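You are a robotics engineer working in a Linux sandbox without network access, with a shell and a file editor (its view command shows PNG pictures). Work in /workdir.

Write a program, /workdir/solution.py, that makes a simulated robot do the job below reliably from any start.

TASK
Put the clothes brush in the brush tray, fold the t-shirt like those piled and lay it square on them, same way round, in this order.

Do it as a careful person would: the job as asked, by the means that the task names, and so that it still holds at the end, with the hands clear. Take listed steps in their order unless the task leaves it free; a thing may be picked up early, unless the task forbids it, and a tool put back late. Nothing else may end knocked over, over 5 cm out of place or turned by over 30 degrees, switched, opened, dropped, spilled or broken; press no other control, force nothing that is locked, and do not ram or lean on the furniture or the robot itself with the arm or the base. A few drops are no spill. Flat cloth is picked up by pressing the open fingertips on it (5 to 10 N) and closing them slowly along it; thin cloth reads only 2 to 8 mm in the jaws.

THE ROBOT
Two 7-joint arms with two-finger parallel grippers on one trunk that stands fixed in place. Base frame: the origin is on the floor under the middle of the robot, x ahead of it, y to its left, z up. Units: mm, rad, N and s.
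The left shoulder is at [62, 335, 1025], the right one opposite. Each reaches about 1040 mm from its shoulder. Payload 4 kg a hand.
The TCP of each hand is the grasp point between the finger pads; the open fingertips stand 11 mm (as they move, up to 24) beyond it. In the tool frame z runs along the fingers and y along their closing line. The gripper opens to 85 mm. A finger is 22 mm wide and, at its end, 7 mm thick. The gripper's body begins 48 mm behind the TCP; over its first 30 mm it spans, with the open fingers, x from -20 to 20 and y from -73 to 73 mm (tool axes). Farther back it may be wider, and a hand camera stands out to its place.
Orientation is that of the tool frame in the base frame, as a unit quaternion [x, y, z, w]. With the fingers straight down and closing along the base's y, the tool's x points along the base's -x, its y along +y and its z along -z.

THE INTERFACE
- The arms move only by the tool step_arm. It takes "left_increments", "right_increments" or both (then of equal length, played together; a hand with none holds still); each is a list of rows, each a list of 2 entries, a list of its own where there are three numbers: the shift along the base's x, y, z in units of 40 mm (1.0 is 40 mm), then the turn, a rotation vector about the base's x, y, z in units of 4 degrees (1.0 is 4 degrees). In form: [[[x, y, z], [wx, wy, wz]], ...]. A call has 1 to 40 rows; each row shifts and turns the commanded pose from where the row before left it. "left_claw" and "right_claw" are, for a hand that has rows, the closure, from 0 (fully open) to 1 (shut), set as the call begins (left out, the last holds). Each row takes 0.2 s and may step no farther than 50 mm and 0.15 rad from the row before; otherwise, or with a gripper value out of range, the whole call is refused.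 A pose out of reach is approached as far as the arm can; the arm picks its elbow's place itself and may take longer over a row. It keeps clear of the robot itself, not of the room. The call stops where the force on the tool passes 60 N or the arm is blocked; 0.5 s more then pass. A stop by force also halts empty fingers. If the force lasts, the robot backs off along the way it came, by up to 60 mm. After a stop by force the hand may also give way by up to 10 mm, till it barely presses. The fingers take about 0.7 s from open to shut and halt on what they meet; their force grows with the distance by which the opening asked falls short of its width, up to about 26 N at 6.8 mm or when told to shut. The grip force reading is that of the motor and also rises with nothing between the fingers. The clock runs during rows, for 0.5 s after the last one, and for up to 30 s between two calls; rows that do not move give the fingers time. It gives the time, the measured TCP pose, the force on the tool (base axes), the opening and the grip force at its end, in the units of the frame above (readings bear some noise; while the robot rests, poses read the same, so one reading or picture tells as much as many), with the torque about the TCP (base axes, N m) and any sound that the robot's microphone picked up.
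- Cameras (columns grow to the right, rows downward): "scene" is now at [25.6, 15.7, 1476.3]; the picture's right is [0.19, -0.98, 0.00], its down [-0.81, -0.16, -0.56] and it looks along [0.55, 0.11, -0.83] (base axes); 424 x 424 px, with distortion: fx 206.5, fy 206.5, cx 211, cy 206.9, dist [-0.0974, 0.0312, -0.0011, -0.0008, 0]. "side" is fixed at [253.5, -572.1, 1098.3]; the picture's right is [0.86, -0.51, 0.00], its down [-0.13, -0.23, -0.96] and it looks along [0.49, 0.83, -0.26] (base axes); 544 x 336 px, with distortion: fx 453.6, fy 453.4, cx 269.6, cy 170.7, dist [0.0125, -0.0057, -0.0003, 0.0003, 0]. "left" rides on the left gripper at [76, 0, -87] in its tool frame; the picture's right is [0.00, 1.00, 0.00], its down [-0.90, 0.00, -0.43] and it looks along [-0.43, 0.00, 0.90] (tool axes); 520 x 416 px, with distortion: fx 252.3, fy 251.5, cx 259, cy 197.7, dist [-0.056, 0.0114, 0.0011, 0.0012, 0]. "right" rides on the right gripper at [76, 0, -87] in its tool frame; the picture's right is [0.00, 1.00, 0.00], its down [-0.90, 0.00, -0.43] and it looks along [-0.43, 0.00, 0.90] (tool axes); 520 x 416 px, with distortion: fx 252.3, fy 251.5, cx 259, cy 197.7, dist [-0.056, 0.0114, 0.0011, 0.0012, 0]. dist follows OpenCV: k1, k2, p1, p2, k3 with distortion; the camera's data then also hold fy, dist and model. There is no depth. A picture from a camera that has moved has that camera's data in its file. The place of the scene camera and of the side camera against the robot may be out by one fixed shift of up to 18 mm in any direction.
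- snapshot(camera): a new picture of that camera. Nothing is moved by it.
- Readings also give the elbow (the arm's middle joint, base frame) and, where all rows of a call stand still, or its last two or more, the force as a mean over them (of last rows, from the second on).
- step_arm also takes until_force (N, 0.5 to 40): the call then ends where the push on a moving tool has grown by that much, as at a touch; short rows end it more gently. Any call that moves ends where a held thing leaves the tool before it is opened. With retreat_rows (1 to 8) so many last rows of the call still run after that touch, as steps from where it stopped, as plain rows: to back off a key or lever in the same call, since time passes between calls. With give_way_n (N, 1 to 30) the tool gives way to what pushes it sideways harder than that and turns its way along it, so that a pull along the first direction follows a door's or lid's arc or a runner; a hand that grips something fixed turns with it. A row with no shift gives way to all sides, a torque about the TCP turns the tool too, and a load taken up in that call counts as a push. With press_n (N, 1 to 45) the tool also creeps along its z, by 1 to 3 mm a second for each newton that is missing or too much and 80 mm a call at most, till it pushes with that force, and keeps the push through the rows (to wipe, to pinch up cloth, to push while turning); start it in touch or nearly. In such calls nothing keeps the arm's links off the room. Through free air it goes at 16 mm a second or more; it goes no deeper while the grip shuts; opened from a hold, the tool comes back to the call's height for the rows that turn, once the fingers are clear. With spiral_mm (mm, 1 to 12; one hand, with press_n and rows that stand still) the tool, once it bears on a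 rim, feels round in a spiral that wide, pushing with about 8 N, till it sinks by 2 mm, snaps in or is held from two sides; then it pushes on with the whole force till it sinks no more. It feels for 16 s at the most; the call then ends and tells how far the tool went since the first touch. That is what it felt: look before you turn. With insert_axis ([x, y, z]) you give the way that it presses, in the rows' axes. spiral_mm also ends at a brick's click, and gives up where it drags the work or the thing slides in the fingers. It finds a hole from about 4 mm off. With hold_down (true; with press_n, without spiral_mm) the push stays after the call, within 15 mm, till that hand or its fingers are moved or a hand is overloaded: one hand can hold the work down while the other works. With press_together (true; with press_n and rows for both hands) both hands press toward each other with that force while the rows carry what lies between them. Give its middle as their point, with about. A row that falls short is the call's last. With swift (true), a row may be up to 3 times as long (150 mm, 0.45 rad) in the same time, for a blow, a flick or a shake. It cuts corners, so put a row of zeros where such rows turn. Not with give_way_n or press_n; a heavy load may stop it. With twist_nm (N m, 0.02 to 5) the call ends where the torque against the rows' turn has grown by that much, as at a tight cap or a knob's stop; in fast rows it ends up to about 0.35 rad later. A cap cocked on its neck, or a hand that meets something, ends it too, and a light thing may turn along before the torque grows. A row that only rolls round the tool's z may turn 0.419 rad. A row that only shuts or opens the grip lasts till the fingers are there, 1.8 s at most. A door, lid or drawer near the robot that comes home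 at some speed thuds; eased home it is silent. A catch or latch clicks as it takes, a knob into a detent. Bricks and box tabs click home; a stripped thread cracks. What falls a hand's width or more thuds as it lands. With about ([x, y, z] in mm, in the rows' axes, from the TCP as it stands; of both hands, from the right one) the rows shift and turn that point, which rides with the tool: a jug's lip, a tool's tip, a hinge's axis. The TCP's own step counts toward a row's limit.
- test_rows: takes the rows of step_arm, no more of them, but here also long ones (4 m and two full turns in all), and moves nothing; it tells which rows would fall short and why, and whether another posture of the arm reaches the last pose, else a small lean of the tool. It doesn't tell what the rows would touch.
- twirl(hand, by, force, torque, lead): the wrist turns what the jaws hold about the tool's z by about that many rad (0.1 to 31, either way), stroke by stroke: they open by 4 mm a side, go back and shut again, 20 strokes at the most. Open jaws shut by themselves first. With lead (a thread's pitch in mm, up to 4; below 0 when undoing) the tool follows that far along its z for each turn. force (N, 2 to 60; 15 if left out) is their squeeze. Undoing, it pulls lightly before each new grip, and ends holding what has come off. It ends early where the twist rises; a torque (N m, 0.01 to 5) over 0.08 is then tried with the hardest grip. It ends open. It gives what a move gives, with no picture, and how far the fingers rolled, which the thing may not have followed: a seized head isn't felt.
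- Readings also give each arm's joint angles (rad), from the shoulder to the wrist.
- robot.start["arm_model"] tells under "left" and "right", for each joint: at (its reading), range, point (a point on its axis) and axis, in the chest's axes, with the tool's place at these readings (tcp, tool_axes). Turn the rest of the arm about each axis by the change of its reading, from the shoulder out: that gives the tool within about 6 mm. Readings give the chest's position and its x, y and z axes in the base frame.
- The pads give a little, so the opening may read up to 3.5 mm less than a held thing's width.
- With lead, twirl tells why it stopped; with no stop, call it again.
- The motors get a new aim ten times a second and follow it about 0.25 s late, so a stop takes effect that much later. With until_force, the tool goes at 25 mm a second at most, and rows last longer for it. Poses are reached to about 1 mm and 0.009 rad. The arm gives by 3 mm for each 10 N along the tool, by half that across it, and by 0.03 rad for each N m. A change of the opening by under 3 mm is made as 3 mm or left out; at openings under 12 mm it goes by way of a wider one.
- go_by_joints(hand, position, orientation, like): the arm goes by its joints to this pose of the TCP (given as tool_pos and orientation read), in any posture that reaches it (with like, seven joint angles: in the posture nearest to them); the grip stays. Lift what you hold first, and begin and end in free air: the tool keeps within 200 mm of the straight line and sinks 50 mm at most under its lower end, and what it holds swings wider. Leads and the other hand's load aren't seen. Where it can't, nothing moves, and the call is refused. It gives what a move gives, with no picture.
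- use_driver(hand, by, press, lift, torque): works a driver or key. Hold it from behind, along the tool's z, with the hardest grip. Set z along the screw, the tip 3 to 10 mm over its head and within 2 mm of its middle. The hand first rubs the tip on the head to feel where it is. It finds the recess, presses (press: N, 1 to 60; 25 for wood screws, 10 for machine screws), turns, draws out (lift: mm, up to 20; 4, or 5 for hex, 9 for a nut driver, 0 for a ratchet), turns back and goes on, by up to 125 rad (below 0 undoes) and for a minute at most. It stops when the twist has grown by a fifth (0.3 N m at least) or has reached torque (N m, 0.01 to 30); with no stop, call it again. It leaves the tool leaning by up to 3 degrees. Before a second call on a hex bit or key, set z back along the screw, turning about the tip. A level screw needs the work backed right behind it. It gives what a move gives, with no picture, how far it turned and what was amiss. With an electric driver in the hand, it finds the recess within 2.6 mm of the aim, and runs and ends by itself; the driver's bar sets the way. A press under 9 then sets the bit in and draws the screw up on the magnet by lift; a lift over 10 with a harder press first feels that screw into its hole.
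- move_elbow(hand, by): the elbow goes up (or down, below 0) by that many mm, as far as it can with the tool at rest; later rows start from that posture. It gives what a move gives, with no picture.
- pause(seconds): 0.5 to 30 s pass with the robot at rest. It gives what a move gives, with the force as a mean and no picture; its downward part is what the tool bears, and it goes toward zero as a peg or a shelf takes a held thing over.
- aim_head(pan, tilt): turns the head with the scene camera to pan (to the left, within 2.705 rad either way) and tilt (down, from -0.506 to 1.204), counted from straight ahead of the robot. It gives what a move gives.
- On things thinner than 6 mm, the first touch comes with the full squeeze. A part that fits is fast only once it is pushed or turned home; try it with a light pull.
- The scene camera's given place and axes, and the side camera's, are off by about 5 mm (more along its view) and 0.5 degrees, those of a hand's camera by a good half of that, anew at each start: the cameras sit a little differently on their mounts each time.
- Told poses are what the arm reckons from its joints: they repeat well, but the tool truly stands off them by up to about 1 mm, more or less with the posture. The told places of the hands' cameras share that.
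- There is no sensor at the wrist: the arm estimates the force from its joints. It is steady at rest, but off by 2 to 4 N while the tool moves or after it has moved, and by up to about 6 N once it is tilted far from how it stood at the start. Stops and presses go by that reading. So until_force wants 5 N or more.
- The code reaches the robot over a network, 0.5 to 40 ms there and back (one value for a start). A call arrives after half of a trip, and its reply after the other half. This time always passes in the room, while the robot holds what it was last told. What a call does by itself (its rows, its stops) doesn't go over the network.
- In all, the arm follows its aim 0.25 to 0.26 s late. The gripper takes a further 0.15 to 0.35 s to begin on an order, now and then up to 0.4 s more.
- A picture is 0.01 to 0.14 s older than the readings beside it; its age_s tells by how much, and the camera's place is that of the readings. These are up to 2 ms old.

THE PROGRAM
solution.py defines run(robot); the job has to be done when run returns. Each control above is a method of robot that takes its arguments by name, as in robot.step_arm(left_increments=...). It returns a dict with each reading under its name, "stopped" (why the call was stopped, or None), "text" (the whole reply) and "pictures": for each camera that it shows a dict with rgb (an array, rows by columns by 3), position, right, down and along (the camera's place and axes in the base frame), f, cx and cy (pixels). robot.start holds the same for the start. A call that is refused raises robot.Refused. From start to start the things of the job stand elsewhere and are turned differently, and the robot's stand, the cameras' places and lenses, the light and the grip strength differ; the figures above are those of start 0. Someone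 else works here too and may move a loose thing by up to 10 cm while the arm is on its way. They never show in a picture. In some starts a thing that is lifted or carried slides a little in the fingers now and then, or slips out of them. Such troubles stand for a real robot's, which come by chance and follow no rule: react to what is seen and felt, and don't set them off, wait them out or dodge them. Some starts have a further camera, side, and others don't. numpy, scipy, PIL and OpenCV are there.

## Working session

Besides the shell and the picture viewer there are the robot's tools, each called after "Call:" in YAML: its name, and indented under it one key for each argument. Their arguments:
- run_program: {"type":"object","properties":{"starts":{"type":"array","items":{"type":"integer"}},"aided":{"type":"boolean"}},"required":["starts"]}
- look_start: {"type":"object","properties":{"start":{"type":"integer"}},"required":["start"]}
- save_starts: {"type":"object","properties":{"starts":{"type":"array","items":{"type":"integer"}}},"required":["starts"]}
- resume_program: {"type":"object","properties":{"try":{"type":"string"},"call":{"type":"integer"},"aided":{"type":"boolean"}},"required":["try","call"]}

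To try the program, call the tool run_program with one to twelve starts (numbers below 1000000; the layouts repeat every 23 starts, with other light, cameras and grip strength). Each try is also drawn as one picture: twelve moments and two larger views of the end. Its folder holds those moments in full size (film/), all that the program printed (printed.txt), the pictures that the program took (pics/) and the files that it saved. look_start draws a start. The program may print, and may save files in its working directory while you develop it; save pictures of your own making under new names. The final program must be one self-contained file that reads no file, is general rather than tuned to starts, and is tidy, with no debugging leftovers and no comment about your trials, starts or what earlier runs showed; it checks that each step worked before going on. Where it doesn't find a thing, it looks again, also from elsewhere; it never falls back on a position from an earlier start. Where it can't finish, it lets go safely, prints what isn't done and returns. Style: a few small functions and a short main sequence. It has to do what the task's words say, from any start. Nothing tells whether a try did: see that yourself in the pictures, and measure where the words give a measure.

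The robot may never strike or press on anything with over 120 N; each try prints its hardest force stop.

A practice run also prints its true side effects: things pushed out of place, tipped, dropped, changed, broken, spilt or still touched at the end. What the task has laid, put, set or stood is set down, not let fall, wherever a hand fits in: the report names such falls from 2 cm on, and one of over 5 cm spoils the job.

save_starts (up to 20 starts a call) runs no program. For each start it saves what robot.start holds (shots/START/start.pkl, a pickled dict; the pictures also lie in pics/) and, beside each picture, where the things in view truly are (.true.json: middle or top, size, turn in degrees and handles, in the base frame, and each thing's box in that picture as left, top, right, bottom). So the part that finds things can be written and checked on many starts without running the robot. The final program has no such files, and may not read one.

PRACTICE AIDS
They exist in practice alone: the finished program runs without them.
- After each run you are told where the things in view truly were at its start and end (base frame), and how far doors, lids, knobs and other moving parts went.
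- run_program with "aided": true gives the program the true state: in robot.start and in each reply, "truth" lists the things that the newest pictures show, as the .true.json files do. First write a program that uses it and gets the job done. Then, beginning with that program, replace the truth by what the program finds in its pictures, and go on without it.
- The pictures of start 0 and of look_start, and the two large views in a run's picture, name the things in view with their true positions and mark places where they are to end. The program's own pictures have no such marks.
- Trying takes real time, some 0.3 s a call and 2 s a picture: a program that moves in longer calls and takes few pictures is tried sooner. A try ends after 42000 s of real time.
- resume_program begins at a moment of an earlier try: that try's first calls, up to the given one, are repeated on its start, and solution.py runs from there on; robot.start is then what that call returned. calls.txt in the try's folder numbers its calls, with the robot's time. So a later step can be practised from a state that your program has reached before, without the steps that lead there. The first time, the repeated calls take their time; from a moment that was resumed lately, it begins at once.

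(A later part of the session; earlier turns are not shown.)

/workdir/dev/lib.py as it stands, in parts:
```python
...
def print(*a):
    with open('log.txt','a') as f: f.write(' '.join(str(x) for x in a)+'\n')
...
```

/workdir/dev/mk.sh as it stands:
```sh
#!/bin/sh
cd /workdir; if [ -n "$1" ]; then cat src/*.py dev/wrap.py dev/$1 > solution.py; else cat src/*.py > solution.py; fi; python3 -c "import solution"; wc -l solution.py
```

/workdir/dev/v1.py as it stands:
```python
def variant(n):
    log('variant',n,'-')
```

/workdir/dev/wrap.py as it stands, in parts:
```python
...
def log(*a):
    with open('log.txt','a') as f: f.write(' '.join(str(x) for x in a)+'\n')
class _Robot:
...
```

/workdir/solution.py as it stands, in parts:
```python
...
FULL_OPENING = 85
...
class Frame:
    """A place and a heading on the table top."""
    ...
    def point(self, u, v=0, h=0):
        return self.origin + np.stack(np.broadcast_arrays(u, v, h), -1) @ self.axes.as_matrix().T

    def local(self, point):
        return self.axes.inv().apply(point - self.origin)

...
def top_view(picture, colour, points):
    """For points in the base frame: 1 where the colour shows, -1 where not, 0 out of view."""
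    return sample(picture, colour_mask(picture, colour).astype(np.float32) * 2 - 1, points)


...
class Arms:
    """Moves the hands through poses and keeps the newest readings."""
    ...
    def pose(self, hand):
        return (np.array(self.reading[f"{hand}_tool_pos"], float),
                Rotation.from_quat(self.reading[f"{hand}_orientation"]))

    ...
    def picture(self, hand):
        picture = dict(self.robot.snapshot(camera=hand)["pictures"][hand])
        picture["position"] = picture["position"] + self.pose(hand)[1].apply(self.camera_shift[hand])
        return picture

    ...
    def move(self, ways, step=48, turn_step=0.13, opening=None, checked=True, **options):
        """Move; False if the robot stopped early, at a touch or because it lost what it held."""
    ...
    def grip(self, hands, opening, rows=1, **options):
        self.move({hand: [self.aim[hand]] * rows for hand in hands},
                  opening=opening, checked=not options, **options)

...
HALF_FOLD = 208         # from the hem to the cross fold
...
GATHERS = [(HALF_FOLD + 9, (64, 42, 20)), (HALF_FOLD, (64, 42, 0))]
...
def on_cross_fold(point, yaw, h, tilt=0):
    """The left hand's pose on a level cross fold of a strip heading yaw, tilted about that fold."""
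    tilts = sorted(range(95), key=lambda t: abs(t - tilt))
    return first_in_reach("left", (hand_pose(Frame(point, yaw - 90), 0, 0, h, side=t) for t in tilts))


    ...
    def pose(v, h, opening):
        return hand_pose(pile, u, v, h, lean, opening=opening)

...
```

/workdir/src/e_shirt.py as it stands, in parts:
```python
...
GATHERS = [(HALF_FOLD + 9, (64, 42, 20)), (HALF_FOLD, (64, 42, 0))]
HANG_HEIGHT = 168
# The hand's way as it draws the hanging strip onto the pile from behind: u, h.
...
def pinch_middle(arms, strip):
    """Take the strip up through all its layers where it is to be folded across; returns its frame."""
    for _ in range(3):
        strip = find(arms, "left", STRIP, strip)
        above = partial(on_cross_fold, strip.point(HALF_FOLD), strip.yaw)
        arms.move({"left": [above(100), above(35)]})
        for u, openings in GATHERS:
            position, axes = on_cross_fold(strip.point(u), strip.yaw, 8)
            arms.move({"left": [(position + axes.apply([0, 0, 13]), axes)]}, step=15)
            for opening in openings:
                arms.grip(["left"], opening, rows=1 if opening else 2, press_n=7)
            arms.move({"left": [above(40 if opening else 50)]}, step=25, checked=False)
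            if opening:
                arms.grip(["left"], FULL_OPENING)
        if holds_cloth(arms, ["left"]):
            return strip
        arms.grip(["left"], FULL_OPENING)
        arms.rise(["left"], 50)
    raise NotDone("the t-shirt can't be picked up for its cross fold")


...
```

Call:
resume_program:
  try: "046_start3006"
  call: 67
  aided: true

```text
start 3006: the program ran to its end; ended at 147 s after 32 calls; force stops 0; side effects: camp tee is still touched; picture: runs/053_start3006/film.png
truly, at the start (base frame, mm): clothes brush middle [708.0, -63.0, 754.0], turned -11.0 degrees; brush tray top [637.0, -230.0, 744.0], turned 21.0 degrees; orange camp t-shirt middle [757.0, 180.0, 742.0], its own corners (two of the hem, then the upper outer ends) [[517.0, 335.0, 742.0], [533.0, 3.0, 742.0], [883.0, -67.0, 743.0], [860.0, 437.0, 743.0]], the middle of its top edge [959.0, 189.0, 742.0], 100% lying open; brush tray middle [637.0, -230.0, 754.0], turned 21.0 degrees; folded camp t-shirt middle [627.0, 537.0, 771.0], turned -91.0 degrees; folded camp t-shirt middle [626.0, 525.0, 750.0], turned -94.0 degrees
truly, at the end (base frame, mm): clothes brush middle [639.0, -229.0, 758.0], turned 22.0 degrees; brush tray top [637.0, -230.0, 744.0], turned 21.0 degrees; orange camp t-shirt middle [682.0, 143.0, 763.0], its own corners (two of the hem, then the upper outer ends) [[591.0, -8.0, 742.0], [642.0, -30.0, 742.0], [671.0, 223.0, 745.0], [765.0, 157.0, 741.0]], the middle of its top edge [755.0, 273.0, 742.0], 39% lying open; brush tray middle [637.0, -230.0, 754.0], turned 21.0 degrees; folded camp t-shirt middle [626.0, 525.0, 750.0], turned -94.0 degrees; folded camp t-shirt middle [627.0, 537.0, 771.0], turned -91.0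 degrees
```

```bash
cd /workdir && tail -28 solution.py > dev/x5.py; dev/mk.sh; grep -hE "^AT|^strip|^grip|see|STRIP" runs/053_start*/log.txt | cut -c1-150; cat > dev/seq2.py <<'E'
import cv2,glob,numpy as np,sys
rows=[]
for d in sys.argv[1:]:
    R=sorted(glob.glob(d+'/pics/*_right.png'))[-6:]; A=sorted(glob.glob(d+'/pics/*_left.png')); L=[[a for a in A if a<r][-1] for r in R]
    rows.append(np.hstack([cv2.resize(cv2.imread(x),(280,224),interpolation=cv2.INTER_AREA) for x in L]))
    rows.append(np.hstack([cv2.resize(cv2.imread(x)[120:300,160:320],(280,315),interpolation=cv2.INTER_CUBIC) for x in R]))
cv2.imwrite('pics/a.png',np.vstack(rows))
E
python3 dev/seq2.py runs/053_start3006
```

```text
605 solution.py
strip [603.13908795 -26.44571418 740.        ] 66.4576476005384
AT open [[4, 16, 2], [5, -37, 2], [316, 45, 5], [309, -70, 1], [400, -3, 2]] 776.0 85.2 [2, 3, 4]
AT down [[4, 16, 2], [5, -37, 2], [316, 45, 5], [309, -70, 1], [400, -3, 2]] 773.0 36.0 [2, 3, 4]
grip t=120.2 wall=43  | l [689.4, 172.5, 769.3] F[-0.4, 0.8, 1.7] w52.1 g0.1 q[0.2, 1.1, -0.1, 1.0, 0.1, 1.1, 0.1]
grip t=121.3 wall=60  | l [689.7, 172.5, 763.2] F[-0.1, 1.5, 0.9] w67.9 g0.0 q[0.2, 1.1, -0.1, 1.0, 0.1, 1.1, 0.1]
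grip t=122.4 wall=78  | l [689.7, 172.0, 757.8] F[0.4, 0.8, 1.0] w85.2 g0.3 q[0.2, 1.1, -0.1, 1.0, 0.1, 1.1, 0.1]
AT spread [[4, 16, 2], [5, -37, 2], [334, 44, 5], [326, -71, 1], [418, -4, 2]] 764.0 85.2 [2, 3, 4]
  see folded strip 0.89 [604. -35.] 66.0 err [-11.9   6.4] -1.3
  STRIP w [163, 173, 178, 181, 178, 179, 178] mid [-2.5, -0.5, 0.0, 0.5, -1.0, -1.5, -1.0] u 13 479 logo 2.9 flaps [[12, 21, 2], [12, -33, 2], [341, 5
AT flat [[4, 16, 2], [5, -37, 2], [334, 44, 5], [326, -71, 1], [418, -4, 2]] 765.0 85.2 [2, 3, 5]
grip t=134.1 wall=134  | l [694.2, 164.2, 761.6] F[-0.6, 2.0, 6.8] w64.8 g2.2 q[0.2, 1.1, -0.0, 0.9, 0.0, 1.1, 0.1]
grip t=135.8 wall=167  | l [695.3, 164.7, 766.5] F[2.0, 3.2, 8.0] w40.3 g1.9 q[0.2, 1.1, -0.0, 1.0, 0.0, 1.1, 0.1]
grip t=137.3 wall=192  | l [694.6, 164.1, 768.5] F[1.5, 3.8, 7.5] w18.7 g1.3 q[0.2, 1.1, -0.0, 0.9, 0.0, 1.1, 0.1]
grip t=139.9 wall=212  | l [685.7, 153.7, 797.8] F[-0.5, 0.1, 0.5] w85.2 g0.0 q[0.3, 1.1, -0.0, 0.9, 0.0, 1.2, 0.1]
AT 20 [[8, 20, 2], [9, -33, 2], [313, 47, 5], [304, -67, 1], [396, -2, 2]] 780.0 85.2 [4, 6, 8]
grip t=142.4 wall=237  | l [690.7, 156.4, 762.2] F[-0.9, 1.6, 6.6] w64.8 g1.9 q[0.3, 1.1, -0.0, 1.0, 0.0, 1.1, 0.1]
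grip t=144.1 wall=265  | l [691.8, 157.1, 766.8] F[0.8, 2.8, 8.0] w39.1 g1.5 q[0.3, 1.1, -0.0, 1.0, 0.0, 1.1, 0.1]
grip t=146.0 wall=305  | l [691.4, 155.7, 769.0] F[0.4, 1.6, 7.4] w6.7 g23.5 q[0.3, 1.1, -0.0, 1.0, 0.0, 1.1, 0.1]
AT 0 [[19, 23, 2], [20, -33, 2], [263, 44, 5], [241, -69, 1], [343, -13, 2]] 828.0 6.7 [17, 18, 20]
```

View /workdir/pics/a.png

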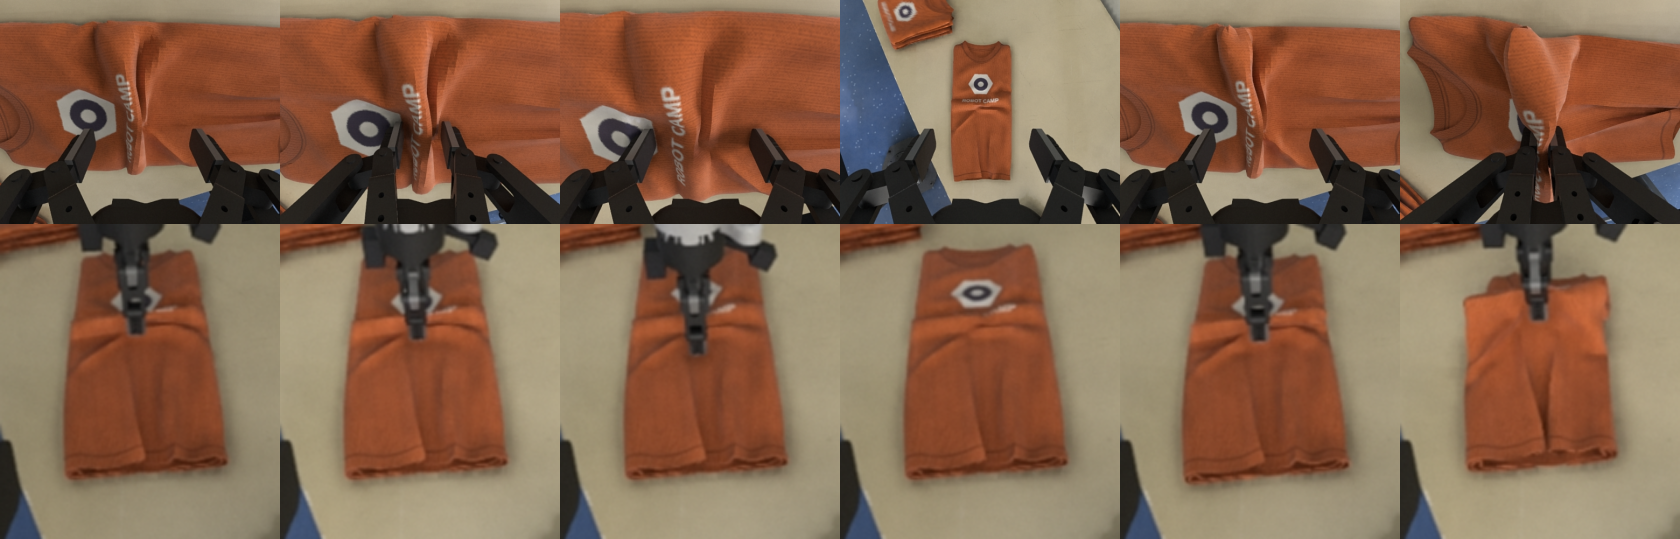

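```bash
cd /workdir && cat > dev/x6.py <<'E'
def run(robot):
    r=_Robot(robot); arms=Arms(r); p,ax=arms.pose('left'); x=ax.apply([1,0,0]); yaw=np.degrees(np.arctan2(x[1],x[0]))+90
    tip=p+ax.apply([0,0,24]); strip=Frame(Frame(tip,yaw).point(-208),yaw); log('strip',strip.origin,strip.yaw,'tilt',TILT,strip.axes.inv().apply(ax.apply([0,0,57.3])).round(1))
    def look(tag):
        arms.picture('left'); pic=arms.picture('right'); t=_G['cloth']
        c=(top_view(pic,'cloth',strip.point(np.arange(-40,120)[:,None],np.arange(-100,101),3))>0).sum(1)
        log('AT',tag,strip.local(np.array(t['own_corners']+[t['neck']])).round().astype(int).tolist(),t['top_z'],arms.opening('left'),[120-int((c>n).sum()) for n in (15,60,120)])
    look('flat')
    above = partial(on_cross_fold, strip.point(HALF_FOLD), strip.yaw)
    for u, openings in GATHERS:
        position, axes = on_cross_fold(strip.point(u), strip.yaw, 8, TILT)
        arms.move({"left": [(position + axes.apply([0, 0, 13]), axes)]}, step=15)
        for opening in openings:
            arms.grip(["left"], opening, rows=1 if opening else 2, press_n=7)
        arms.move({"left": [above(40 if opening else 50)]}, step=25, checked=False)
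        if opening:
            arms.grip(["left"], FULL_OPENING)
        look(opening)
E
cat src/*.py dev/wrap.py dev/x6.py > solution.py; echo TILT=0 >> solution.py
```

```text
(no output)
```

Call:
resume_program:
  try: "046_start3006"
  call: 61
  aided: true

```text
start 3006: the program ran to its end; ended at 126 s after 17 calls; force stops 0; side effects: camp tee is still touched; picture: runs/054_start3006/film.png
truly, at the start (base frame, mm): clothes brush middle [708.0, -63.0, 754.0], turned -11.0 degrees; brush tray top [637.0, -230.0, 744.0], turned 21.0 degrees; orange camp t-shirt middle [757.0, 180.0, 742.0], its own corners (two of the hem, then the upper outer ends) [[517.0, 335.0, 742.0], [533.0, 3.0, 742.0], [883.0, -67.0, 743.0], [860.0, 437.0, 743.0]], the middle of its top edge [959.0, 189.0, 742.0], 100% lying open; brush tray middle [637.0, -230.0, 754.0], turned 21.0 degrees; folded camp t-shirt middle [627.0, 537.0, 771.0], turned -91.0 degrees; folded camp t-shirt middle [626.0, 525.0, 750.0], turned -94.0 degrees
truly, at the end (base frame, mm): clothes brush middle [639.0, -229.0, 758.0], turned 22.0 degrees; brush tray top [637.0, -230.0, 744.0], turned 21.0 degrees; orange camp t-shirt middle [685.0, 153.0, 762.0], its own corners (two of the hem, then the upper outer ends) [[592.0, -6.0, 742.0], [642.0, -28.0, 742.0], [672.0, 238.0, 745.0], [773.0, 182.0, 741.0]], the middle of its top edge [752.0, 294.0, 742.0], 39% lying open; brush tray middle [637.0, -230.0, 754.0], turned 21.0 degrees; folded camp t-shirt middle [626.0, 525.0, 750.0], turned -94.0 degrees; folded camp t-shirt middle [627.0, 537.0, 771.0], turned -91.0 degrees
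```

```bash
cd /workdir && echo TILT=2 >> solution.py
```

```text
(no output)
```

Call:
resume_program:
  try: "046_start3006"
  call: 61
  aided: true

```text
start 3006: the program ran to its end; ended at 126 s after 17 calls; force stops 0; side effects: camp tee is still touched; picture: runs/055_start3006/film.png
truly, at the start (base frame, mm): clothes brush middle [708.0, -63.0, 754.0], turned -11.0 degrees; brush tray top [637.0, -230.0, 744.0], turned 21.0 degrees; orange camp t-shirt middle [757.0, 180.0, 742.0], its own corners (two of the hem, then the upper outer ends) [[517.0, 335.0, 742.0], [533.0, 3.0, 742.0], [883.0, -67.0, 743.0], [860.0, 437.0, 743.0]], the middle of its top edge [959.0, 189.0, 742.0], 100% lying open; brush tray middle [637.0, -230.0, 754.0], turned 21.0 degrees; folded camp t-shirt middle [627.0, 537.0, 771.0], turned -91.0 degrees; folded camp t-shirt middle [626.0, 525.0, 750.0], turned -94.0 degrees
truly, at the end (base frame, mm): clothes brush middle [639.0, -229.0, 758.0], turned 22.0 degrees; brush tray top [637.0, -230.0, 744.0], turned 21.0 degrees; orange camp t-shirt middle [690.0, 165.0, 769.0], its own corners (two of the hem, then the upper outer ends) [[629.0, 54.0, 742.0], [651.0, 30.0, 742.0], [669.0, 231.0, 745.0], [768.0, 174.0, 741.0]], the middle of its top edge [749.0, 287.0, 742.0], 32% lying open; brush tray middle [637.0, -230.0, 754.0], turned 21.0 degrees; folded camp t-shirt middle [626.0, 525.0, 750.0], turned -94.0 degrees; folded camp t-shirt middle [627.0, 537.0, 771.0], turned -91.0 degrees
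```

```bash
cd /workdir && echo TILT=4 >> solution.py
```

```text
(no output)
```

Call:
resume_program:
  try: "046_start3006"
  call: 61
  aided: true

```text
start 3006: the program ran to its end; ended at 123 s after 17 calls; force stops 0; side effects: camp tee is still touched; picture: runs/056_start3006/film.png
truly, at the start (base frame, mm): clothes brush middle [708.0, -63.0, 754.0], turned -11.0 degrees; brush tray top [637.0, -230.0, 744.0], turned 21.0 degrees; orange camp t-shirt middle [757.0, 180.0, 742.0], its own corners (two of the hem, then the upper outer ends) [[517.0, 335.0, 742.0], [533.0, 3.0, 742.0], [883.0, -67.0, 743.0], [860.0, 437.0, 743.0]], the middle of its top edge [959.0, 189.0, 742.0], 100% lying open; brush tray middle [637.0, -230.0, 754.0], turned 21.0 degrees; folded camp t-shirt middle [627.0, 537.0, 771.0], turned -91.0 degrees; folded camp t-shirt middle [626.0, 525.0, 750.0], turned -94.0 degrees
truly, at the end (base frame, mm): clothes brush middle [639.0, -229.0, 758.0], turned 22.0 degrees; brush tray top [637.0, -230.0, 744.0], turned 21.0 degrees; orange camp t-shirt middle [690.0, 166.0, 770.0], its own corners (two of the hem, then the upper outer ends) [[631.0, 55.0, 742.0], [660.0, 31.0, 742.0], [665.0, 231.0, 746.0], [765.0, 172.0, 741.0]], the middle of its top edge [747.0, 285.0, 742.0], 31% lying open; brush tray middle [637.0, -230.0, 754.0], turned 21.0 degrees; folded camp t-shirt middle [626.0, 525.0, 750.0], turned -94.0 degrees; folded camp t-shirt middle [627.0, 537.0, 771.0], turned -91.0 degrees
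```

```bash
cd /workdir && dev/mk.sh; grep -hE "^AT|^strip" runs/05[456]_start*/log.txt | cut -c1-150
```

```text
605 solution.py
strip [605.66979251 -25.39848899 740.        ] 66.45872509879914 tilt 0 [  0.   -0.1 -57.3]
AT flat [[1, 18, 2], [2, -36, 1], [344, 48, 5], [338, -67, 1], [429, -1, 2]] 763.0 85.2 [-2, 0, 1]
AT 20 [[2, 18, 2], [2, -34, 2], [313, 46, 5], [309, -69, 1], [399, -1, 2]] 771.0 85.2 [0, 1, 2]
AT 0 [[12, 20, 2], [12, -34, 2], [268, 44, 5], [257, -71, 1], [351, -7, 2]] 822.0 6.0 [10, 11, 13]
strip [605.66979251 -25.39848899 740.        ] 66.45872509879914 tilt 2 [  0.   -0.1 -57.3]
AT flat [[1, 18, 2], [2, -36, 1], [344, 48, 5], [338, -67, 1], [429, -1, 2]] 763.0 85.2 [-2, 0, 1]
AT 20 [[34, 18, 2], [32, -33, 2], [310, 48, 5], [306, -68, 1], [395, -1, 2]] 786.0 85.2 [30, 31, 32]
AT 0 [[82, 10, 2], [69, -19, 2], [260, 44, 5], [248, -69, 1], [344, -7, 2]] 845.0 6.7 [67, 76, 80]
strip [605.66979251 -25.39848899 740.        ] 66.45872509879914 tilt 4 [  0.   -0.1 -57.3]
AT flat [[1, 18, 2], [2, -36, 1], [344, 48, 5], [338, -67, 1], [429, -1, 2]] 763.0 85.2 [-2, 0, 1]
AT 20 [[36, 19, 2], [34, -32, 2], [307, 47, 5], [301, -68, 1], [391, -2, 2]] 788.0 85.2 [33, 33, 34]
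AT 0 [[84, 9, 2], [73, -27, 2], [259, 48, 6], [245, -67, 1], [341, -6, 2]] 846.0 6.5 [73, 77, 82]
```

```bash
cd /workdir && python3 - <<'E'
p='src/e_shirt.py'; s=open(p).read()
s=s.replace('''HANG_HEIGHT = 168''','''GATHER_TILT = 3         # lets the finger on the strip's thinner hem side bear too
HANG_HEIGHT = 168''')
s=s.replace('on_cross_fold(strip.point(u), strip.yaw, 8)','on_cross_fold(strip.point(u), strip.yaw, 8, GATHER_TILT)')
open(p,'w').write(s)
E
cat > dev/sum.py <<'E'
import glob,re,sys,numpy as np
def T(l): return dict(eval('['+l.split('truth')[1].rsplit(')',1)[0].replace(') (','),(')+')]'))
for d in sys.argv[1:]:
    L=open(d+'/log.txt').read().split('\n'); pr=open(d+'/printed.txt').read().strip()
    try:
        a=T(L[[k for k,l in enumerate(L) if l.startswith('follow')][0]-1]); j=[k for k,l in enumerate(L) if l.startswith('OVERHANG')][0]; b=T(L[j-1])
        k=[k for k,l in enumerate(L) if l.startswith('FINAL')][0]; c=T(L[k-1])
        w=re.findall(r' w([\d.]+) g',[l for l in L if l.startswith('pinch_middle/fold')][-1])[0]
        print(d[9:].ljust(10),L[0][8:].ljust(12),'w',w,'hang',a['own_corners'][0][2],a['own_corners'][1][2],a['neck'][2],'| laid',b['own_corners'][0][0],b['own_corners'][1][0],b['neck'][0],'oh',L[j][9:],'| end',c['own_corners'][0][:2],c['own_corners'][1][:2],c['neck'][:2],c['centre'][:2],*L[k-1].split()[-2:],'|',';'.join(l[7:].replace(' None','') for l in L if l.startswith('COLLAR')),pr)
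    except Exception as e: print(d,'ERR',e,pr)
E
dev/mk.sh v1.py; python3 dev/sum.py runs/048*; cat dev/fin6.py
```

```text
686 solution.py
start12    12 -         w 7.6 hang 2 7 16 | laid 107 101 102 oh 5 | end [102, -12] [92, -95] [100, -2] [-7, -4] 818.0 0.25 | 4/17 17.0;-4/-10;-4/0;-3/0 
start3     3 -          w 6.3 hang 15 3 25 | laid 92 103 99 oh 5 | end [87, 8] [100, 2] [96, 15] [-11, 5] 817.0 0.25 | 4/8;1/9 
start3000  -1 -         w 7.2 hang 30 19 27 | laid 75 80 97 oh 2 | end [75, 3] [75, -2] [95, 9] [-13, 5] 813.0 0.26 | 3/22 -21;6/14 14.0;4/4;3/8 
start3001  -1 -         w 7.9 hang 15 7 35 | laid 91 94 91 oh 5 | end [86, 18] [89, -11] [89, 13] [-18, 4] 812.0 0.25 | 1/9 -13;4/8;3/13 
start3003  -1 -         w 6.8 hang 19 7 26 | laid 88 95 98 oh 4 | end [88, 32] [94, 7] [103, 9] [-8, 9] 814.0 0.26 | -1/-5 -10;6/9;4/9 
start3005  -1 -         w 7.2 hang 4 2 24 | laid 105 110 100 oh 11 | end [94, 7] [99, 0] [92, -6] [-15, 1] 814.0 0.26 | -3/-8;-2/-6 
start3006  -1 -         w 7.7 hang 21 2 34 | laid 86 109 88 oh 1 | end [86, -6] [110, -53] [92, 9] [-15, -1] 815.0 0.25 | 3/11 15;-2/3;0/7 
start3008  -1 -         w 8.4 hang 17 1 27 | laid 81 108 90 oh 5 | end [79, -1] [102, -31] [89, 11] [-20, 2] 814.0 0.26 | 4/8 3;0/-3;0/2 
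start3009  -1 -         w 7.5 hang 17 10 29 | laid 86 93 89 oh 0 | end [87, -10] [92, -16] [93, 11] [-16, 1] 819.0 0.24 | -1/3;-1/6 
start37    37 -         w 7.7 hang 20 2 25 | laid 85 101 93 oh 2 | end [84, 18] [101, 5] [98, -8] [-12, 4] 815.0 0.25 | -10/-31;1/-3;-1/-4 
start72    -1 -         w 8.1 hang 11 6 39 | laid 98 97 88 oh 0 | end [97, 0] [97, -7] [96, 14] [-12, 5] 817.0 0.25 | 3/11;1/3 -24;5/19;3/9;2/6;0/10 
start78    -1 -         w 7.8 hang 18 1 21 | laid 88 113 100 oh 5 | end [84, 7] [107, -40] [96, 9] [-14, -3] 815.0 0.27 | 2/19 19.5;-4/8 8.5;-4/-2;-2/1 
import sys,glob,re,numpy as np,cv2,os
sys.path.insert(0,'dev'); from vis import *; from fin4 import pile
# as laid and at the end
ims=[]
for d in sys.argv[1:]:
    n,x,y,a=pile(d); C=re.findall(r'COLLAR (.*)',open(d+'/log.txt').read()); F=sorted(glob.glob(d+'/pics/*_left.png'))
    for f in (F[-len(C)-1],F[-1]):
        im=rect(load(f[:-4]),797,(x,y),np.radians(a),(-135,145),(-115,115),1.15)[...,::-1].copy()
        cv2.rectangle(im,(18,26),(182,226),(0,255,0),1)
        cv2.putText(im,d[9:].replace('start','')+(' end' if f==F[-1] else ' laid'),(4,14),0,0.45,(255,255,255),1); ims.append(im)
while len(ims)%8: ims.append(ims[0]*0)
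cv2.imwrite('pics/f.png',np.vstack([np.hstack(ims[i:i+8]) for i in range(0,len(ims),8)]))
```

Call:
run_program:
  starts: [3006,78,41,5,3005,3011,3008,3000,72,17,37,12]
  aided: true

```text
start 3006: the program ran to its end; ended at 62 s after 43 calls; force stops 0; side effects: none; picture: runs/057_start3006/film.png
truly, at the start (base frame, mm): clothes brush middle [708.0, -63.0, 754.0], turned -11.0 degrees; brush tray top [637.0, -230.0, 744.0], turned 21.0 degrees; orange camp t-shirt middle [757.0, 180.0, 742.0], its own corners (two of the hem, then the upper outer ends) [[517.0, 335.0, 742.0], [533.0, 3.0, 742.0], [883.0, -67.0, 743.0], [860.0, 437.0, 743.0]], the middle of its top edge [959.0, 189.0, 742.0], 100% lying open; brush tray middle [637.0, -230.0, 754.0], turned 21.0 degrees; folded camp t-shirt middle [627.0, 537.0, 771.0], turned -91.0 degrees; folded camp t-shirt middle [626.0, 525.0, 750.0], turned -94.0 degrees
truly, at the end (base frame, mm): clothes brush middle [668.0, -127.0, 760.0], turned 31.0 degrees; brush tray top [638.0, -231.0, 744.0], turned 21.0 degrees; orange camp t-shirt middle [757.0, 180.0, 742.0], its own corners (two of the hem, then the upper outer ends) [[517.0, 335.0, 742.0], [533.0, 3.0, 742.0], [883.0, -67.0, 743.0], [860.0, 437.0, 743.0]], the middle of its top edge [959.0, 189.0, 742.0], 100% lying open; brush tray middle [638.0, -231.0, 754.0], turned 21.0 degrees; folded camp t-shirt middle [627.0, 537.0, 771.0], turned -91.0 degrees; folded camp t-shirt middle [626.0, 525.0, 750.0], turned -94.0 degrees
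Not done: the brush can't be found

start 78: the program ran to its end; ended at 176 s after 92 calls; force stops 0; side effects: none; picture: runs/057_start78/film.png
truly, at the start (base frame, mm): clothes brush middle [579.0, -31.0, 754.0], turned -4.0 degrees; brush tray top [696.0, -195.0, 744.0], turned -14.0 degrees; orange camp t-shirt middle [737.0, 196.0, 742.0], its own corners (two of the hem, then the upper outer ends) [[494.0, 345.0, 742.0], [518.0, 13.0, 742.0], [870.0, -48.0, 743.0], [834.0, 456.0, 743.0]], the middle of its top edge [940.0, 210.0, 742.0], 100% lying open; brush tray middle [696.0, -195.0, 754.0], turned -14.0 degrees; folded camp t-shirt middle [637.0, 567.0, 771.0], turned -99.0 degrees; folded camp t-shirt middle [634.0, 557.0, 750.0], turned -101.0 degrees
truly, at the end (base frame, mm): clothes brush middle [697.0, -196.0, 758.0], turned -13.0 degrees; brush tray top [696.0, -195.0, 744.0], turned -14.0 degrees; orange camp t-shirt middle [621.0, 569.0, 795.0], its own corners (two of the hem, then the upper outer ends) [[712.0, 551.0, 802.0], [725.0, 555.0, 794.0], [653.0, 629.0, 796.0], [645.0, 501.0, 788.0]], the middle of its top edge [732.0, 562.0, 795.0], 26% lying open; folded camp t-shirt middle [637.0, 567.0, 771.0], turned -99.0 degrees; folded camp t-shirt middle [634.0, 557.0, 750.0], turned -101.0 degrees; brush tray middle [696.0, -195.0, 754.0], turned -14.0 degrees

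start 41: the program ran to its end; ended at 187 s after 98 calls; force stops 0; side effects: none; picture: runs/057_start41/film.png
truly, at the start (base frame, mm): clothes brush middle [625.0, -28.0, 754.0], turned -8.0 degrees; brush tray top [631.0, -175.0, 744.0], turned 39.0 degrees; orange camp t-shirt middle [767.0, 203.0, 742.0], its own corners (two of the hem, then the upper outer ends) [[536.0, 369.0, 742.0], [535.0, 36.0, 742.0], [882.0, -50.0, 743.0], [882.0, 455.0, 743.0]], the middle of its top edge [970.0, 203.0, 742.0], 100% lying open; brush tray middle [631.0, -175.0, 754.0], turned 39.0 degrees
truly, at the end (base frame, mm): clothes brush middle [632.0, -173.0, 758.0], turned 39.0 degrees; brush tray top [631.0, -175.0, 744.0], turned 39.0 degrees; orange camp t-shirt middle [677.0, 617.0, 796.0], its own corners (two of the hem, then the upper outer ends) [[753.0, 577.0, 801.0], [773.0, 540.0, 792.0], [724.0, 668.0, 798.0], [686.0, 542.0, 790.0]], the middle of its top edge [784.0, 593.0, 787.0], 26% lying open; folded camp t-shirt middle [690.0, 614.0, 771.0], turned -111.0 degrees; folded camp t-shirt middle [685.0, 611.0, 750.0], turned -114.0 degrees; brush tray middle [631.0, -175.0, 754.0], turned 39.0 degrees

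start 5: the program ran to its end; ended at 185 s after 97 calls; force stops 0; side effects: none; picture: runs/057_start5/film.png
truly, at the start (base frame, mm): clothes brush middle [650.0, -92.0, 754.0], turned -6.0 degrees; brush tray top [682.0, -252.0, 744.0], turned -4.0 degrees; orange camp t-shirt middle [744.0, 159.0, 742.0], its own corners (two of the hem, then the upper outer ends) [[491.0, 291.0, 742.0], [539.0, -39.0, 742.0], [894.0, -75.0, 743.0], [822.0, 425.0, 743.0]], the middle of its top edge [945.0, 187.0, 742.0], 100% lying open; brush tray middle [682.0, -252.0, 754.0], turned -4.0 degrees
truly, at the end (base frame, mm): clothes brush middle [685.0, -252.0, 758.0], turned -4.0 degrees; brush tray top [682.0, -252.0, 744.0], turned -4.0 degrees; orange camp t-shirt middle [646.0, 530.0, 795.0], its own corners (two of the hem, then the upper outer ends) [[733.0, 537.0, 800.0], [780.0, 506.0, 794.0], [665.0, 595.0, 800.0], [689.0, 470.0, 795.0]], the middle of its top edge [754.0, 560.0, 793.0], 25% lying open; folded camp t-shirt middle [656.0, 536.0, 771.0], turned -79.0 degrees; folded camp t-shirt middle [657.0, 528.0, 750.0], turned -82.0 degrees; brush tray middle [682.0, -252.0, 754.0], turned -4.0 degrees

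start 3005: the program ran to its end; ended at 178 s after 90 calls; force stops 0; side effects: none; picture: runs/057_start3005/film.png
truly, at the start (base frame, mm): clothes brush middle [589.0, 33.0, 754.0], turned -9.0 degrees; brush tray top [625.0, -151.0, 744.0], turned 23.0 degrees; orange camp t-shirt middle [765.0, 241.0, 742.0], its own corners (two of the hem, then the upper outer ends) [[535.0, 410.0, 742.0], [531.0, 77.0, 742.0], [877.0, -13.0, 743.0], [882.0, 492.0, 743.0]], the middle of its top edge [967.0, 238.0, 742.0], 100% lying open; brush tray middle [625.0, -151.0, 754.0], turned 23.0 degrees
truly, at the end (base frame, mm): clothes brush middle [627.0, -153.0, 758.0], turned 24.0 degrees; brush tray top [625.0, -152.0, 744.0], turned 23.0 degrees; orange camp t-shirt middle [704.0, 641.0, 794.0], its own corners (two of the hem, then the upper outer ends) [[797.0, 668.0, 798.0], [802.0, 667.0, 791.0], [709.0, 709.0, 799.0], [754.0, 588.0, 792.0]], the middle of its top edge [809.0, 677.0, 799.0], 26% lying open; folded camp t-shirt middle [715.0, 646.0, 771.0], turned -70.0 degrees; folded camp t-shirt middle [717.0, 639.0, 750.0], turned -72.0 degrees; brush tray middle [625.0, -152.0, 754.0], turned 23.0 degrees

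start 3011: the program ran to its end; ended at 202 s after 115 calls; force stops 0; side effects: none; picture: runs/057_start3011/film.png
truly, at the start (base frame, mm): clothes brush middle [676.0, -89.0, 754.0], turned -1.0 degrees; brush tray top [682.0, -225.0, 744.0], turned -5.0 degrees; orange camp t-shirt middle [746.0, 174.0, 742.0], its own corners (two of the hem, then the upper outer ends) [[490.0, 300.0, 742.0], [544.0, -28.0, 742.0], [900.0, -56.0, 743.0], [817.0, 442.0, 743.0]], the middle of its top edge [945.0, 207.0, 742.0], 100% lying open; brush tray middle [682.0, -225.0, 754.0], turned -5.0 degrees
truly, at the end (base frame, mm): clothes brush middle [683.0, -225.0, 758.0], turned -6.0 degrees; brush tray top [682.0, -225.0, 744.0], turned -5.0 degrees; orange camp t-shirt middle [695.0, 579.0, 795.0], its own corners (two of the hem, then the upper outer ends) [[783.0, 589.0, 801.0], [805.0, 573.0, 791.0], [713.0, 644.0, 795.0], [744.0, 521.0, 783.0]], the middle of its top edge [805.0, 596.0, 788.0], 25% lying open; folded camp t-shirt middle [704.0, 580.0, 771.0], turned -82.0 degrees; folded camp t-shirt middle [704.0, 570.0, 750.0], turned -84.0 degrees; brush tray middle [682.0, -225.0, 754.0], turned -5.0 degrees

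start 3008: the program ran to its end; ended at 197 s after 104 calls; force stops 0; side effects: none; picture: runs/057_start3008/film.png
truly, at the start (base frame, mm): clothes brush middle [625.0, -28.0, 754.0], turned -8.0 degrees; brush tray top [631.0, -175.0, 744.0], turned 39.0 degrees; orange camp t-shirt middle [767.0, 203.0, 742.0], its own corners (two of the hem, then the upper outer ends) [[536.0, 369.0, 742.0], [535.0, 36.0, 742.0], [882.0, -50.0, 743.0], [882.0, 455.0, 743.0]], the middle of its top edge [970.0, 203.0, 742.0], 100% lying open; brush tray middle [631.0, -175.0, 754.0], turned 39.0 degrees
truly, at the end (base frame, mm): clothes brush middle [631.0, -173.0, 758.0], turned 39.0 degrees; brush tray top [631.0, -175.0, 744.0], turned 39.0 degrees; orange camp t-shirt middle [677.0, 618.0, 794.0], its own corners (two of the hem, then the upper outer ends) [[756.0, 579.0, 795.0], [769.0, 550.0, 794.0], [725.0, 669.0, 795.0], [696.0, 548.0, 790.0]], the middle of its top edge [781.0, 583.0, 783.0], 26% lying open; folded camp t-shirt middle [690.0, 614.0, 771.0], turned -111.0 degrees; folded camp t-shirt middle [685.0, 611.0, 750.0], turned -114.0 degrees; brush tray middle [631.0, -175.0, 754.0], turned 39.0 degrees

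start 3000: the program ran to its end; ended at 201 s after 104 calls; force stops 0; side effects: none; picture: runs/057_start3000/film.png
truly, at the start (base frame, mm): clothes brush middle [693.0, 130.0, 754.0], turned -8.0 degrees; brush tray top [665.0, -57.0, 744.0], turned 47.0 degrees; orange camp t-shirt middle [731.0, 349.0, 742.0], its own corners (two of the hem, then the upper outer ends) [[475.0, 475.0, 742.0], [531.0, 147.0, 742.0], [887.0, 120.0, 743.0], [802.0, 617.0, 743.0]], the middle of its top edge [931.0, 383.0, 742.0], 100% lying open; brush tray middle [665.0, -57.0, 754.0], turned 47.0 degrees
truly, at the end (base frame, mm): clothes brush middle [665.0, -56.0, 758.0], turned 48.0 degrees; brush tray top [665.0, -57.0, 744.0], turned 47.0 degrees; orange camp t-shirt middle [546.0, 695.0, 795.0], its own corners (two of the hem, then the upper outer ends) [[637.0, 697.0, 804.0], [635.0, 712.0, 794.0], [573.0, 761.0, 795.0], [585.0, 629.0, 784.0]], the middle of its top edge [657.0, 704.0, 790.0], 26% lying open; folded camp t-shirt middle [563.0, 695.0, 771.0], turned -83.0 degrees; folded camp t-shirt middle [563.0, 684.0, 750.0], turned -86.0 degrees; brush tray middle [665.0, -57.0, 754.0], turned 47.0 degrees

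start 72: the program ran to its end; ended at 206 s after 119 calls; force stops 0; side effects: none; picture: runs/057_start72/film.png
truly, at the start (base frame, mm): clothes brush middle [636.0, -42.0, 754.0], turned 30.0 degrees; brush tray top [724.0, -218.0, 744.0], turned 23.0 degrees; orange camp t-shirt middle [757.0, 196.0, 742.0], its own corners (two of the hem, then the upper outer ends) [[501.0, 323.0, 742.0], [554.0, -5.0, 742.0], [910.0, -35.0, 743.0], [830.0, 463.0, 743.0]], the middle of its top edge [957.0, 228.0, 742.0], 100% lying open; brush tray middle [724.0, -218.0, 754.0], turned 23.0 degrees
truly, at the end (base frame, mm): clothes brush middle [723.0, -217.0, 758.0], turned 23.0 degrees; brush tray top [724.0, -218.0, 744.0], turned 23.0 degrees; orange camp t-shirt middle [635.0, 589.0, 795.0], its own corners (two of the hem, then the upper outer ends) [[729.0, 625.0, 797.0], [753.0, 614.0, 794.0], [628.0, 656.0, 797.0], [690.0, 538.0, 790.0]], the middle of its top edge [726.0, 652.0, 795.0], 25% lying open; folded camp t-shirt middle [650.0, 598.0, 771.0], turned -63.0 degrees; folded camp t-shirt middle [652.0, 594.0, 750.0], turned -65.0 degrees; brush tray middle [724.0, -218.0, 754.0], turned 23.0 degrees

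start 17: the program ran to its end; ended at 184 s after 95 calls; force stops 0; side effects: none; picture: runs/057_start17/film.png
truly, at the start (base frame, mm): clothes brush middle [655.0, -91.0, 754.0], turned 2.0 degrees; brush tray top [654.0, -212.0, 744.0], turned -10.0 degrees; orange camp t-shirt middle [738.0, 186.0, 742.0], its own corners (two of the hem, then the upper outer ends) [[495.0, 336.0, 742.0], [519.0, 4.0, 742.0], [870.0, -57.0, 743.0], [835.0, 446.0, 743.0]], the middle of its top edge [940.0, 201.0, 742.0], 100% lying open; brush tray middle [654.0, -212.0, 754.0], turned -10.0 degrees
truly, at the end (base frame, mm): clothes brush middle [657.0, -211.0, 758.0], turned -10.0 degrees; brush tray top [654.0, -212.0, 744.0], turned -10.0 degrees; orange camp t-shirt middle [678.0, 584.0, 797.0], its own corners (two of the hem, then the upper outer ends) [[753.0, 563.0, 797.0], [768.0, 542.0, 794.0], [736.0, 629.0, 795.0], [709.0, 519.0, 790.0]], the middle of its top edge [780.0, 553.0, 783.0], 26% lying open; folded camp t-shirt middle [687.0, 576.0, 771.0], turned -105.0 degrees; folded camp t-shirt middle [682.0, 570.0, 750.0], turned -108.0 degrees; brush tray middle [654.0, -212.0, 754.0], turned -10.0 degrees

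start 37: the program ran to its end; ended at 180 s after 92 calls; force stops 0; side effects: none; picture: runs/057_start37/film.png
truly, at the start (base frame, mm): clothes brush middle [688.0, -88.0, 754.0], turned 13.0 degrees; brush tray top [720.0, -232.0, 744.0], turned -34.0 degrees; orange camp t-shirt middle [760.0, 140.0, 742.0], its own corners (two of the hem, then the upper outer ends) [[531.0, 310.0, 742.0], [526.0, -23.0, 742.0], [871.0, -114.0, 743.0], [879.0, 391.0, 743.0]], the middle of its top edge [963.0, 137.0, 742.0], 100% lying open; brush tray middle [720.0, -232.0, 754.0], turned -34.0 degrees
truly, at the end (base frame, mm): clothes brush middle [721.0, -232.0, 758.0], turned -33.0 degrees; brush tray top [720.0, -232.0, 744.0], turned -34.0 degrees; orange camp t-shirt middle [643.0, 522.0, 794.0], its own corners (two of the hem, then the upper outer ends) [[733.0, 517.0, 796.0], [765.0, 498.0, 795.0], [669.0, 585.0, 797.0], [683.0, 460.0, 792.0]], the middle of its top edge [755.0, 529.0, 789.0], 26% lying open; folded camp t-shirt middle [658.0, 522.0, 771.0], turned -86.0 degrees; folded camp t-shirt middle [660.0, 517.0, 750.0], turned -88.0 degrees; brush tray middle [720.0, -232.0, 754.0], turned -34.0 degrees

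start 12: the program ran to its end; ended at 184 s after 97 calls; force stops 0; side effects: none; picture: runs/057_start12/film.png
truly, at the start (base frame, mm): clothes brush middle [677.0, -49.0, 754.0], turned 8.0 degrees; brush tray top [701.0, -202.0, 744.0], turned 38.0 degrees; orange camp t-shirt middle [749.0, 189.0, 742.0], its own corners (two of the hem, then the upper outer ends) [[496.0, 322.0, 742.0], [542.0, -8.0, 742.0], [897.0, -45.0, 743.0], [828.0, 455.0, 743.0]], the middle of its top edge [950.0, 217.0, 742.0], 100% lying open; brush tray middle [701.0, -202.0, 754.0], turned 38.0 degrees; folded camp t-shirt middle [648.0, 581.0, 771.0], turned -93.0 degrees; folded camp t-shirt middle [646.0, 568.0, 750.0], turned -95.0 degrees
truly, at the end (base frame, mm): clothes brush middle [703.0, -202.0, 758.0], turned 37.0 degrees; brush tray top [701.0, -202.0, 744.0], turned 38.0 degrees; orange camp t-shirt middle [630.0, 579.0, 795.0], its own corners (two of the hem, then the upper outer ends) [[728.0, 559.0, 800.0], [744.0, 558.0, 797.0], [663.0, 634.0, 799.0], [647.0, 509.0, 788.0]], the middle of its top edge [739.0, 574.0, 798.0], 25% lying open; folded camp t-shirt middle [648.0, 581.0, 771.0], turned -93.0 degrees; folded camp t-shirt middle [646.0, 568.0, 750.0], turned -95.0 degrees; brush tray middle [701.0, -202.0, 754.0], turned 38.0 degrees
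```

```bash
cd /workdir; cut -c1-210 runs/057_start3006/log.txt | sed -n '18,70p'; D=$(for n in 78 41 5 3005 3011 3008 3000 72 17 37 12; do echo runs/057_start$n; done); python3 dev/sum.py $D; sed -i 's/F\[-len(C)-1\]/F[-len(C)]/' dev/fin6.py; python3 dev/fin6.py $D; python3 - <<'E'
import cv2,glob,numpy as np
R=sorted(glob.glob('runs/057_start3006/pics/*_right.png'))[-6:]
I=[cv2.imread(x) for x in R]
cv2.imwrite('pics/a.png',np.vstack([np.hstack(I[:3]),np.hstack(I[3:])]))
E
```

```text
  see brush 0.97 [706. -64.] -10.0 err [-1.8 -1.4] 1.0
look_from/find t=28.9 wall=40  | r [649.3, -54.3, 930.8] F[-1.4, -1.6, -0.6] w85.2 g0.0 q[1.0, 0.7, 0.6, 1.4, -0.1, 0.7, -0.6]
snap right picture look_from find
  see brush 0.99 [707. -63.] -11.5 err [-1.  -0.2] -0.5
look_from/find t=31.7 wall=44  | r [582.5, -252.3, 930.9] F[-1.8, -2.1, 0.8] w85.2 g0.1 q[-0.1, 0.4, -0.2, 2.0, -0.2, 0.3, 0.5]
snap right picture look_from find
  see tray 0.99 [ 637. -230.] 22.0 err [0. 0.] 1.0
pick_brush/stow_brush t=33.9 wall=46  | r [700.3, -60.4, 852.5] F[-2.0, -1.6, 1.2] w85.2 g0.0 q[0.6, 1.0, 0.4, 1.0, -0.2, 1.0, -0.6]
snap right picture pick_brush stow_brush
  see brush 0.99 [706. -63.] -11.5 err [-2.  -0.4] -0.5
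pick_brush/stow_brush t=35.2 wall=49  | r [700.6, -61.4, 817.4] F[-0.7, -1.8, 1.5] w61.9 g0.0 q[0.6, 1.0, 0.4, 1.1, -0.2, 0.9, -0.6]
pick_brush/stow_brush t=37.5 wall=51  | r [700.8, -61.7, 773.6] F[-0.1, -1.7, 2.0] w61.9 g0.1 q[0.6, 1.1, 0.4, 1.1, -0.2, 0.8, -0.6]
grip/pick_brush t=39.4 wall=54  | r [700.7, -61.8, 773.6] F[-0.3, -1.6, 1.9] w40.1 g35.4 q[0.6, 1.1, 0.4, 1.1, -0.2, 0.8, -0.6]
rise/set_brush_down t=40.3 wall=56  | r [700.5, -61.1, 815.7] F[-0.3, -1.5, -0.4] w40.1 g36.1 q[0.6, 1.0, 0.4, 1.1, -0.2, 0.9, -0.6]
set_brush_down/stow_brush t=42.0 wall=59 stopped in row 6 (right hand): the held thing left the tool; the commanded pose is now the | r [643.0, -202.0, 816.6] F[-0.3, 0.2, 0.0] w0.0 g4.5 q[0.2, 0.8, 0.1, 1.6, -
grip/stow_brush t=43.3 wall=61  | r [643.4, -201.8, 816.8] F[0.0, -1.5, 1.7] w49.7 g0.1 q[0.2, 0.8, 0.1, 1.6, -0.1, 0.6, 0.2]
rise/stow_brush t=44.4 wall=63  | r [642.9, -201.8, 897.2] F[0.1, -0.8, -0.9] w49.7 g0.1 q[0.2, 0.6, 0.1, 1.5, -0.1, 0.7, 0.2]
look_from/find t=46.7 wall=66  | r [651.8, -53.5, 930.2] F[-0.1, -0.2, 0.3] w85.2 g0.0 q[0.9, 0.7, 0.5, 1.4, 0.0, 0.7, -0.8]
snap right picture look_from find
  see brush 0.69 [ 667. -123.] 30.0 err [1.2 3.9] -1.0
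look_from/find t=48.6 wall=69  | r [618.1, -154.0, 929.5] F[-0.5, -1.3, -0.7] w85.2 g0.0 q[-0.0, 0.5, -0.3, 1.8, 0.1, 0.4, 0.2]
snap right picture look_from find
  see brush 0.61 [ 666. -123.] 31.0 err [0.3 4.5] 0.0
look_from/find t=50.2 wall=73  | r [527.8, -202.1, 1130.5] F[-0.7, -0.7, 0.8] w85.2 g0.0 q[0.3, 0.1, -0.1, 1.6, 0.2, 0.9, -0.5]
snap right picture look_from find
  see brush 0.66 [ 668. -121.] 31.0 err [3.1 5.1] 0.0
look_from/find t=51.9 wall=75  | r [619.2, -151.4, 930.5] F[-0.2, -2.2, 1.8] w85.2 g0.0 q[-0.0, 0.5, -0.3, 1.8, 0.0, 0.4, 0.3]
snap right picture look_from find
  see brush 0.62 [ 666. -123.] 31.0 err [0.3 4.5] 0.0
look_from/find t=54.0 wall=77  | r [528.4, -380.7, 1130.4] F[-1.0, -0.4, -0.1] w85.2 g0.1 q[-0.1, 0.0, -0.1, 1.7, 0.1, 0.9, -0.1]
snap right picture look_from find
  see brush 0.66 [ 665. -117.] 31.0 err [ 2.6 10.1] 0.0
look_from/find t=56.8 wall=81  | r [616.2, -147.2, 931.5] F[-0.2, -2.1, 1.5] w85.2 g0.0 q[-0.0, 0.5, -0.3, 1.8, 0.1, 0.4, 0.2]
snap right picture look_from find
  see brush 0.61 [ 666. -123.] 31.0 err [0.3 4.5] 0.0
look_from/find t=59.2 wall=85  | r [530.1, -157.9, 1130.1] F[-0.9, -1.1, -0.9] w85.2 g0.0 q[-0.2, 0.1, -0.5, 1.6, -0.1, 0.9, 0.4]
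snap right picture look_from find
  see brush 0.68 [ 667. -122.] 31.0 err [1.7 4.8] 0.0
look_from/find t=60.8 wall=88  | r [618.7, -151.4, 930.5] F[-0.9, 0.2, 0.3] w85.2 g0.0 q[-0.0, 0.5, -0.3, 1.8, 0.0, 0.4, 0.3]
snap right picture look_from find
  see brush 0.62 [ 665. -123.] 31.0 err [-0.5  5. ] 0.0
rise/let_go t=61.6 wall=89  | l [527.7, 440.1, 1130.5] F[1.3, 2.7, 1.1] w85.2 g0.1 q[0.1, 0.0, 0.5, 1.7, -0.2, 0.9, 0.5]
rise/let_go t=62.4 wall=90  | r [618.3, -152.0, 959.7] F[-1.0, -1.4, -1.3] w85.2 g0.0 q[-0.0, 0.5, -0.4, 1.7, 0.0, 0.5, 0.3]
start78    -1 -         w 7.8 hang 28 10 25 | laid 77 90 95 oh 0 | end [77, -4] [89, 2] [95, 10] [-16, -1] 813.0 0.26 | 1/4;0/8 
start41    41 -         w 8.8 hang 29 2 25 | laid 78 110 94 oh 5 | end [72, -12] [104, -39] [95, 14] [-13, -2] 814.0 0.26 | 9/26;0/2;-1/10 
start5     5 -          w 7.5 hang 31 2 24 | laid 75 117 98 oh 1 | end [76, -14] [116, -53] [101, 5] [-11, -4] 814.0 0.25 | 3/8;-4/-1;-1/2 
start3005  -1 -         w 6.8 hang 21 16 23 | laid 84 89 99 oh 1 | end [85, -7] [89, -10] [99, -3] [-12, -1] 813.0 0.26 | -1/-3;0/-1 
start3011  -1 -         w 6.8 hang 29 1 28 | laid 79 99 100 oh 4 | end [79, -2] [99, -21] [102, 2] [-9, 0] 817.0 0.25 | 3/9 -19;7/23 23.0;5/14;1/5;0/7 
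start3008  -1 -         w 7.7 hang 28 2 23 | laid 74 100 96 oh 4 | end [74, -9] [97, -31] [96, 4] [-14, -1] 813.0 0.26 | 6/19 19.5;7/24;-1/2;-1/6 
start3000  -1 -         w 6.7 hang 29 26 21 | laid 73 75 97 oh 0 | end [74, -7] [74, 8] [94, -3] [-17, 2] 815.0 0.26 | 0/-2;0/0 
start72    -1 -         w 8.1 hang 27 2 41 | laid 82 101 87 oh 4 | end [83, -12] [99, -33] [92, 14] [-17, -1] 814.0 0.25 | 4/17 1;4/11;1/6;0/9 
start17    17 -         w 6.5 hang 27 7 2 | laid 79 99 109 oh 12 | end [67, 5] [87, -12] [96, 2] [-11, 5] 819.0 0.26 | 5/5;6/10 
start37    37 -         w 7.3 hang 31 1 21 | laid 75 104 94 oh 0 | end [74, -10] [105, -31] [97, 0] [-15, 1] 813.0 0.26 | 0/-1;-1/-1 
start12    12 -         w 8.0 hang 28 1 38 | laid 80 99 87 oh 0 | end [81, -18] [97, -18] [91, -2] [-18, -3] 815.0 0.25 | -1/-1 -1.5;-6/-10;-4/-6 
```

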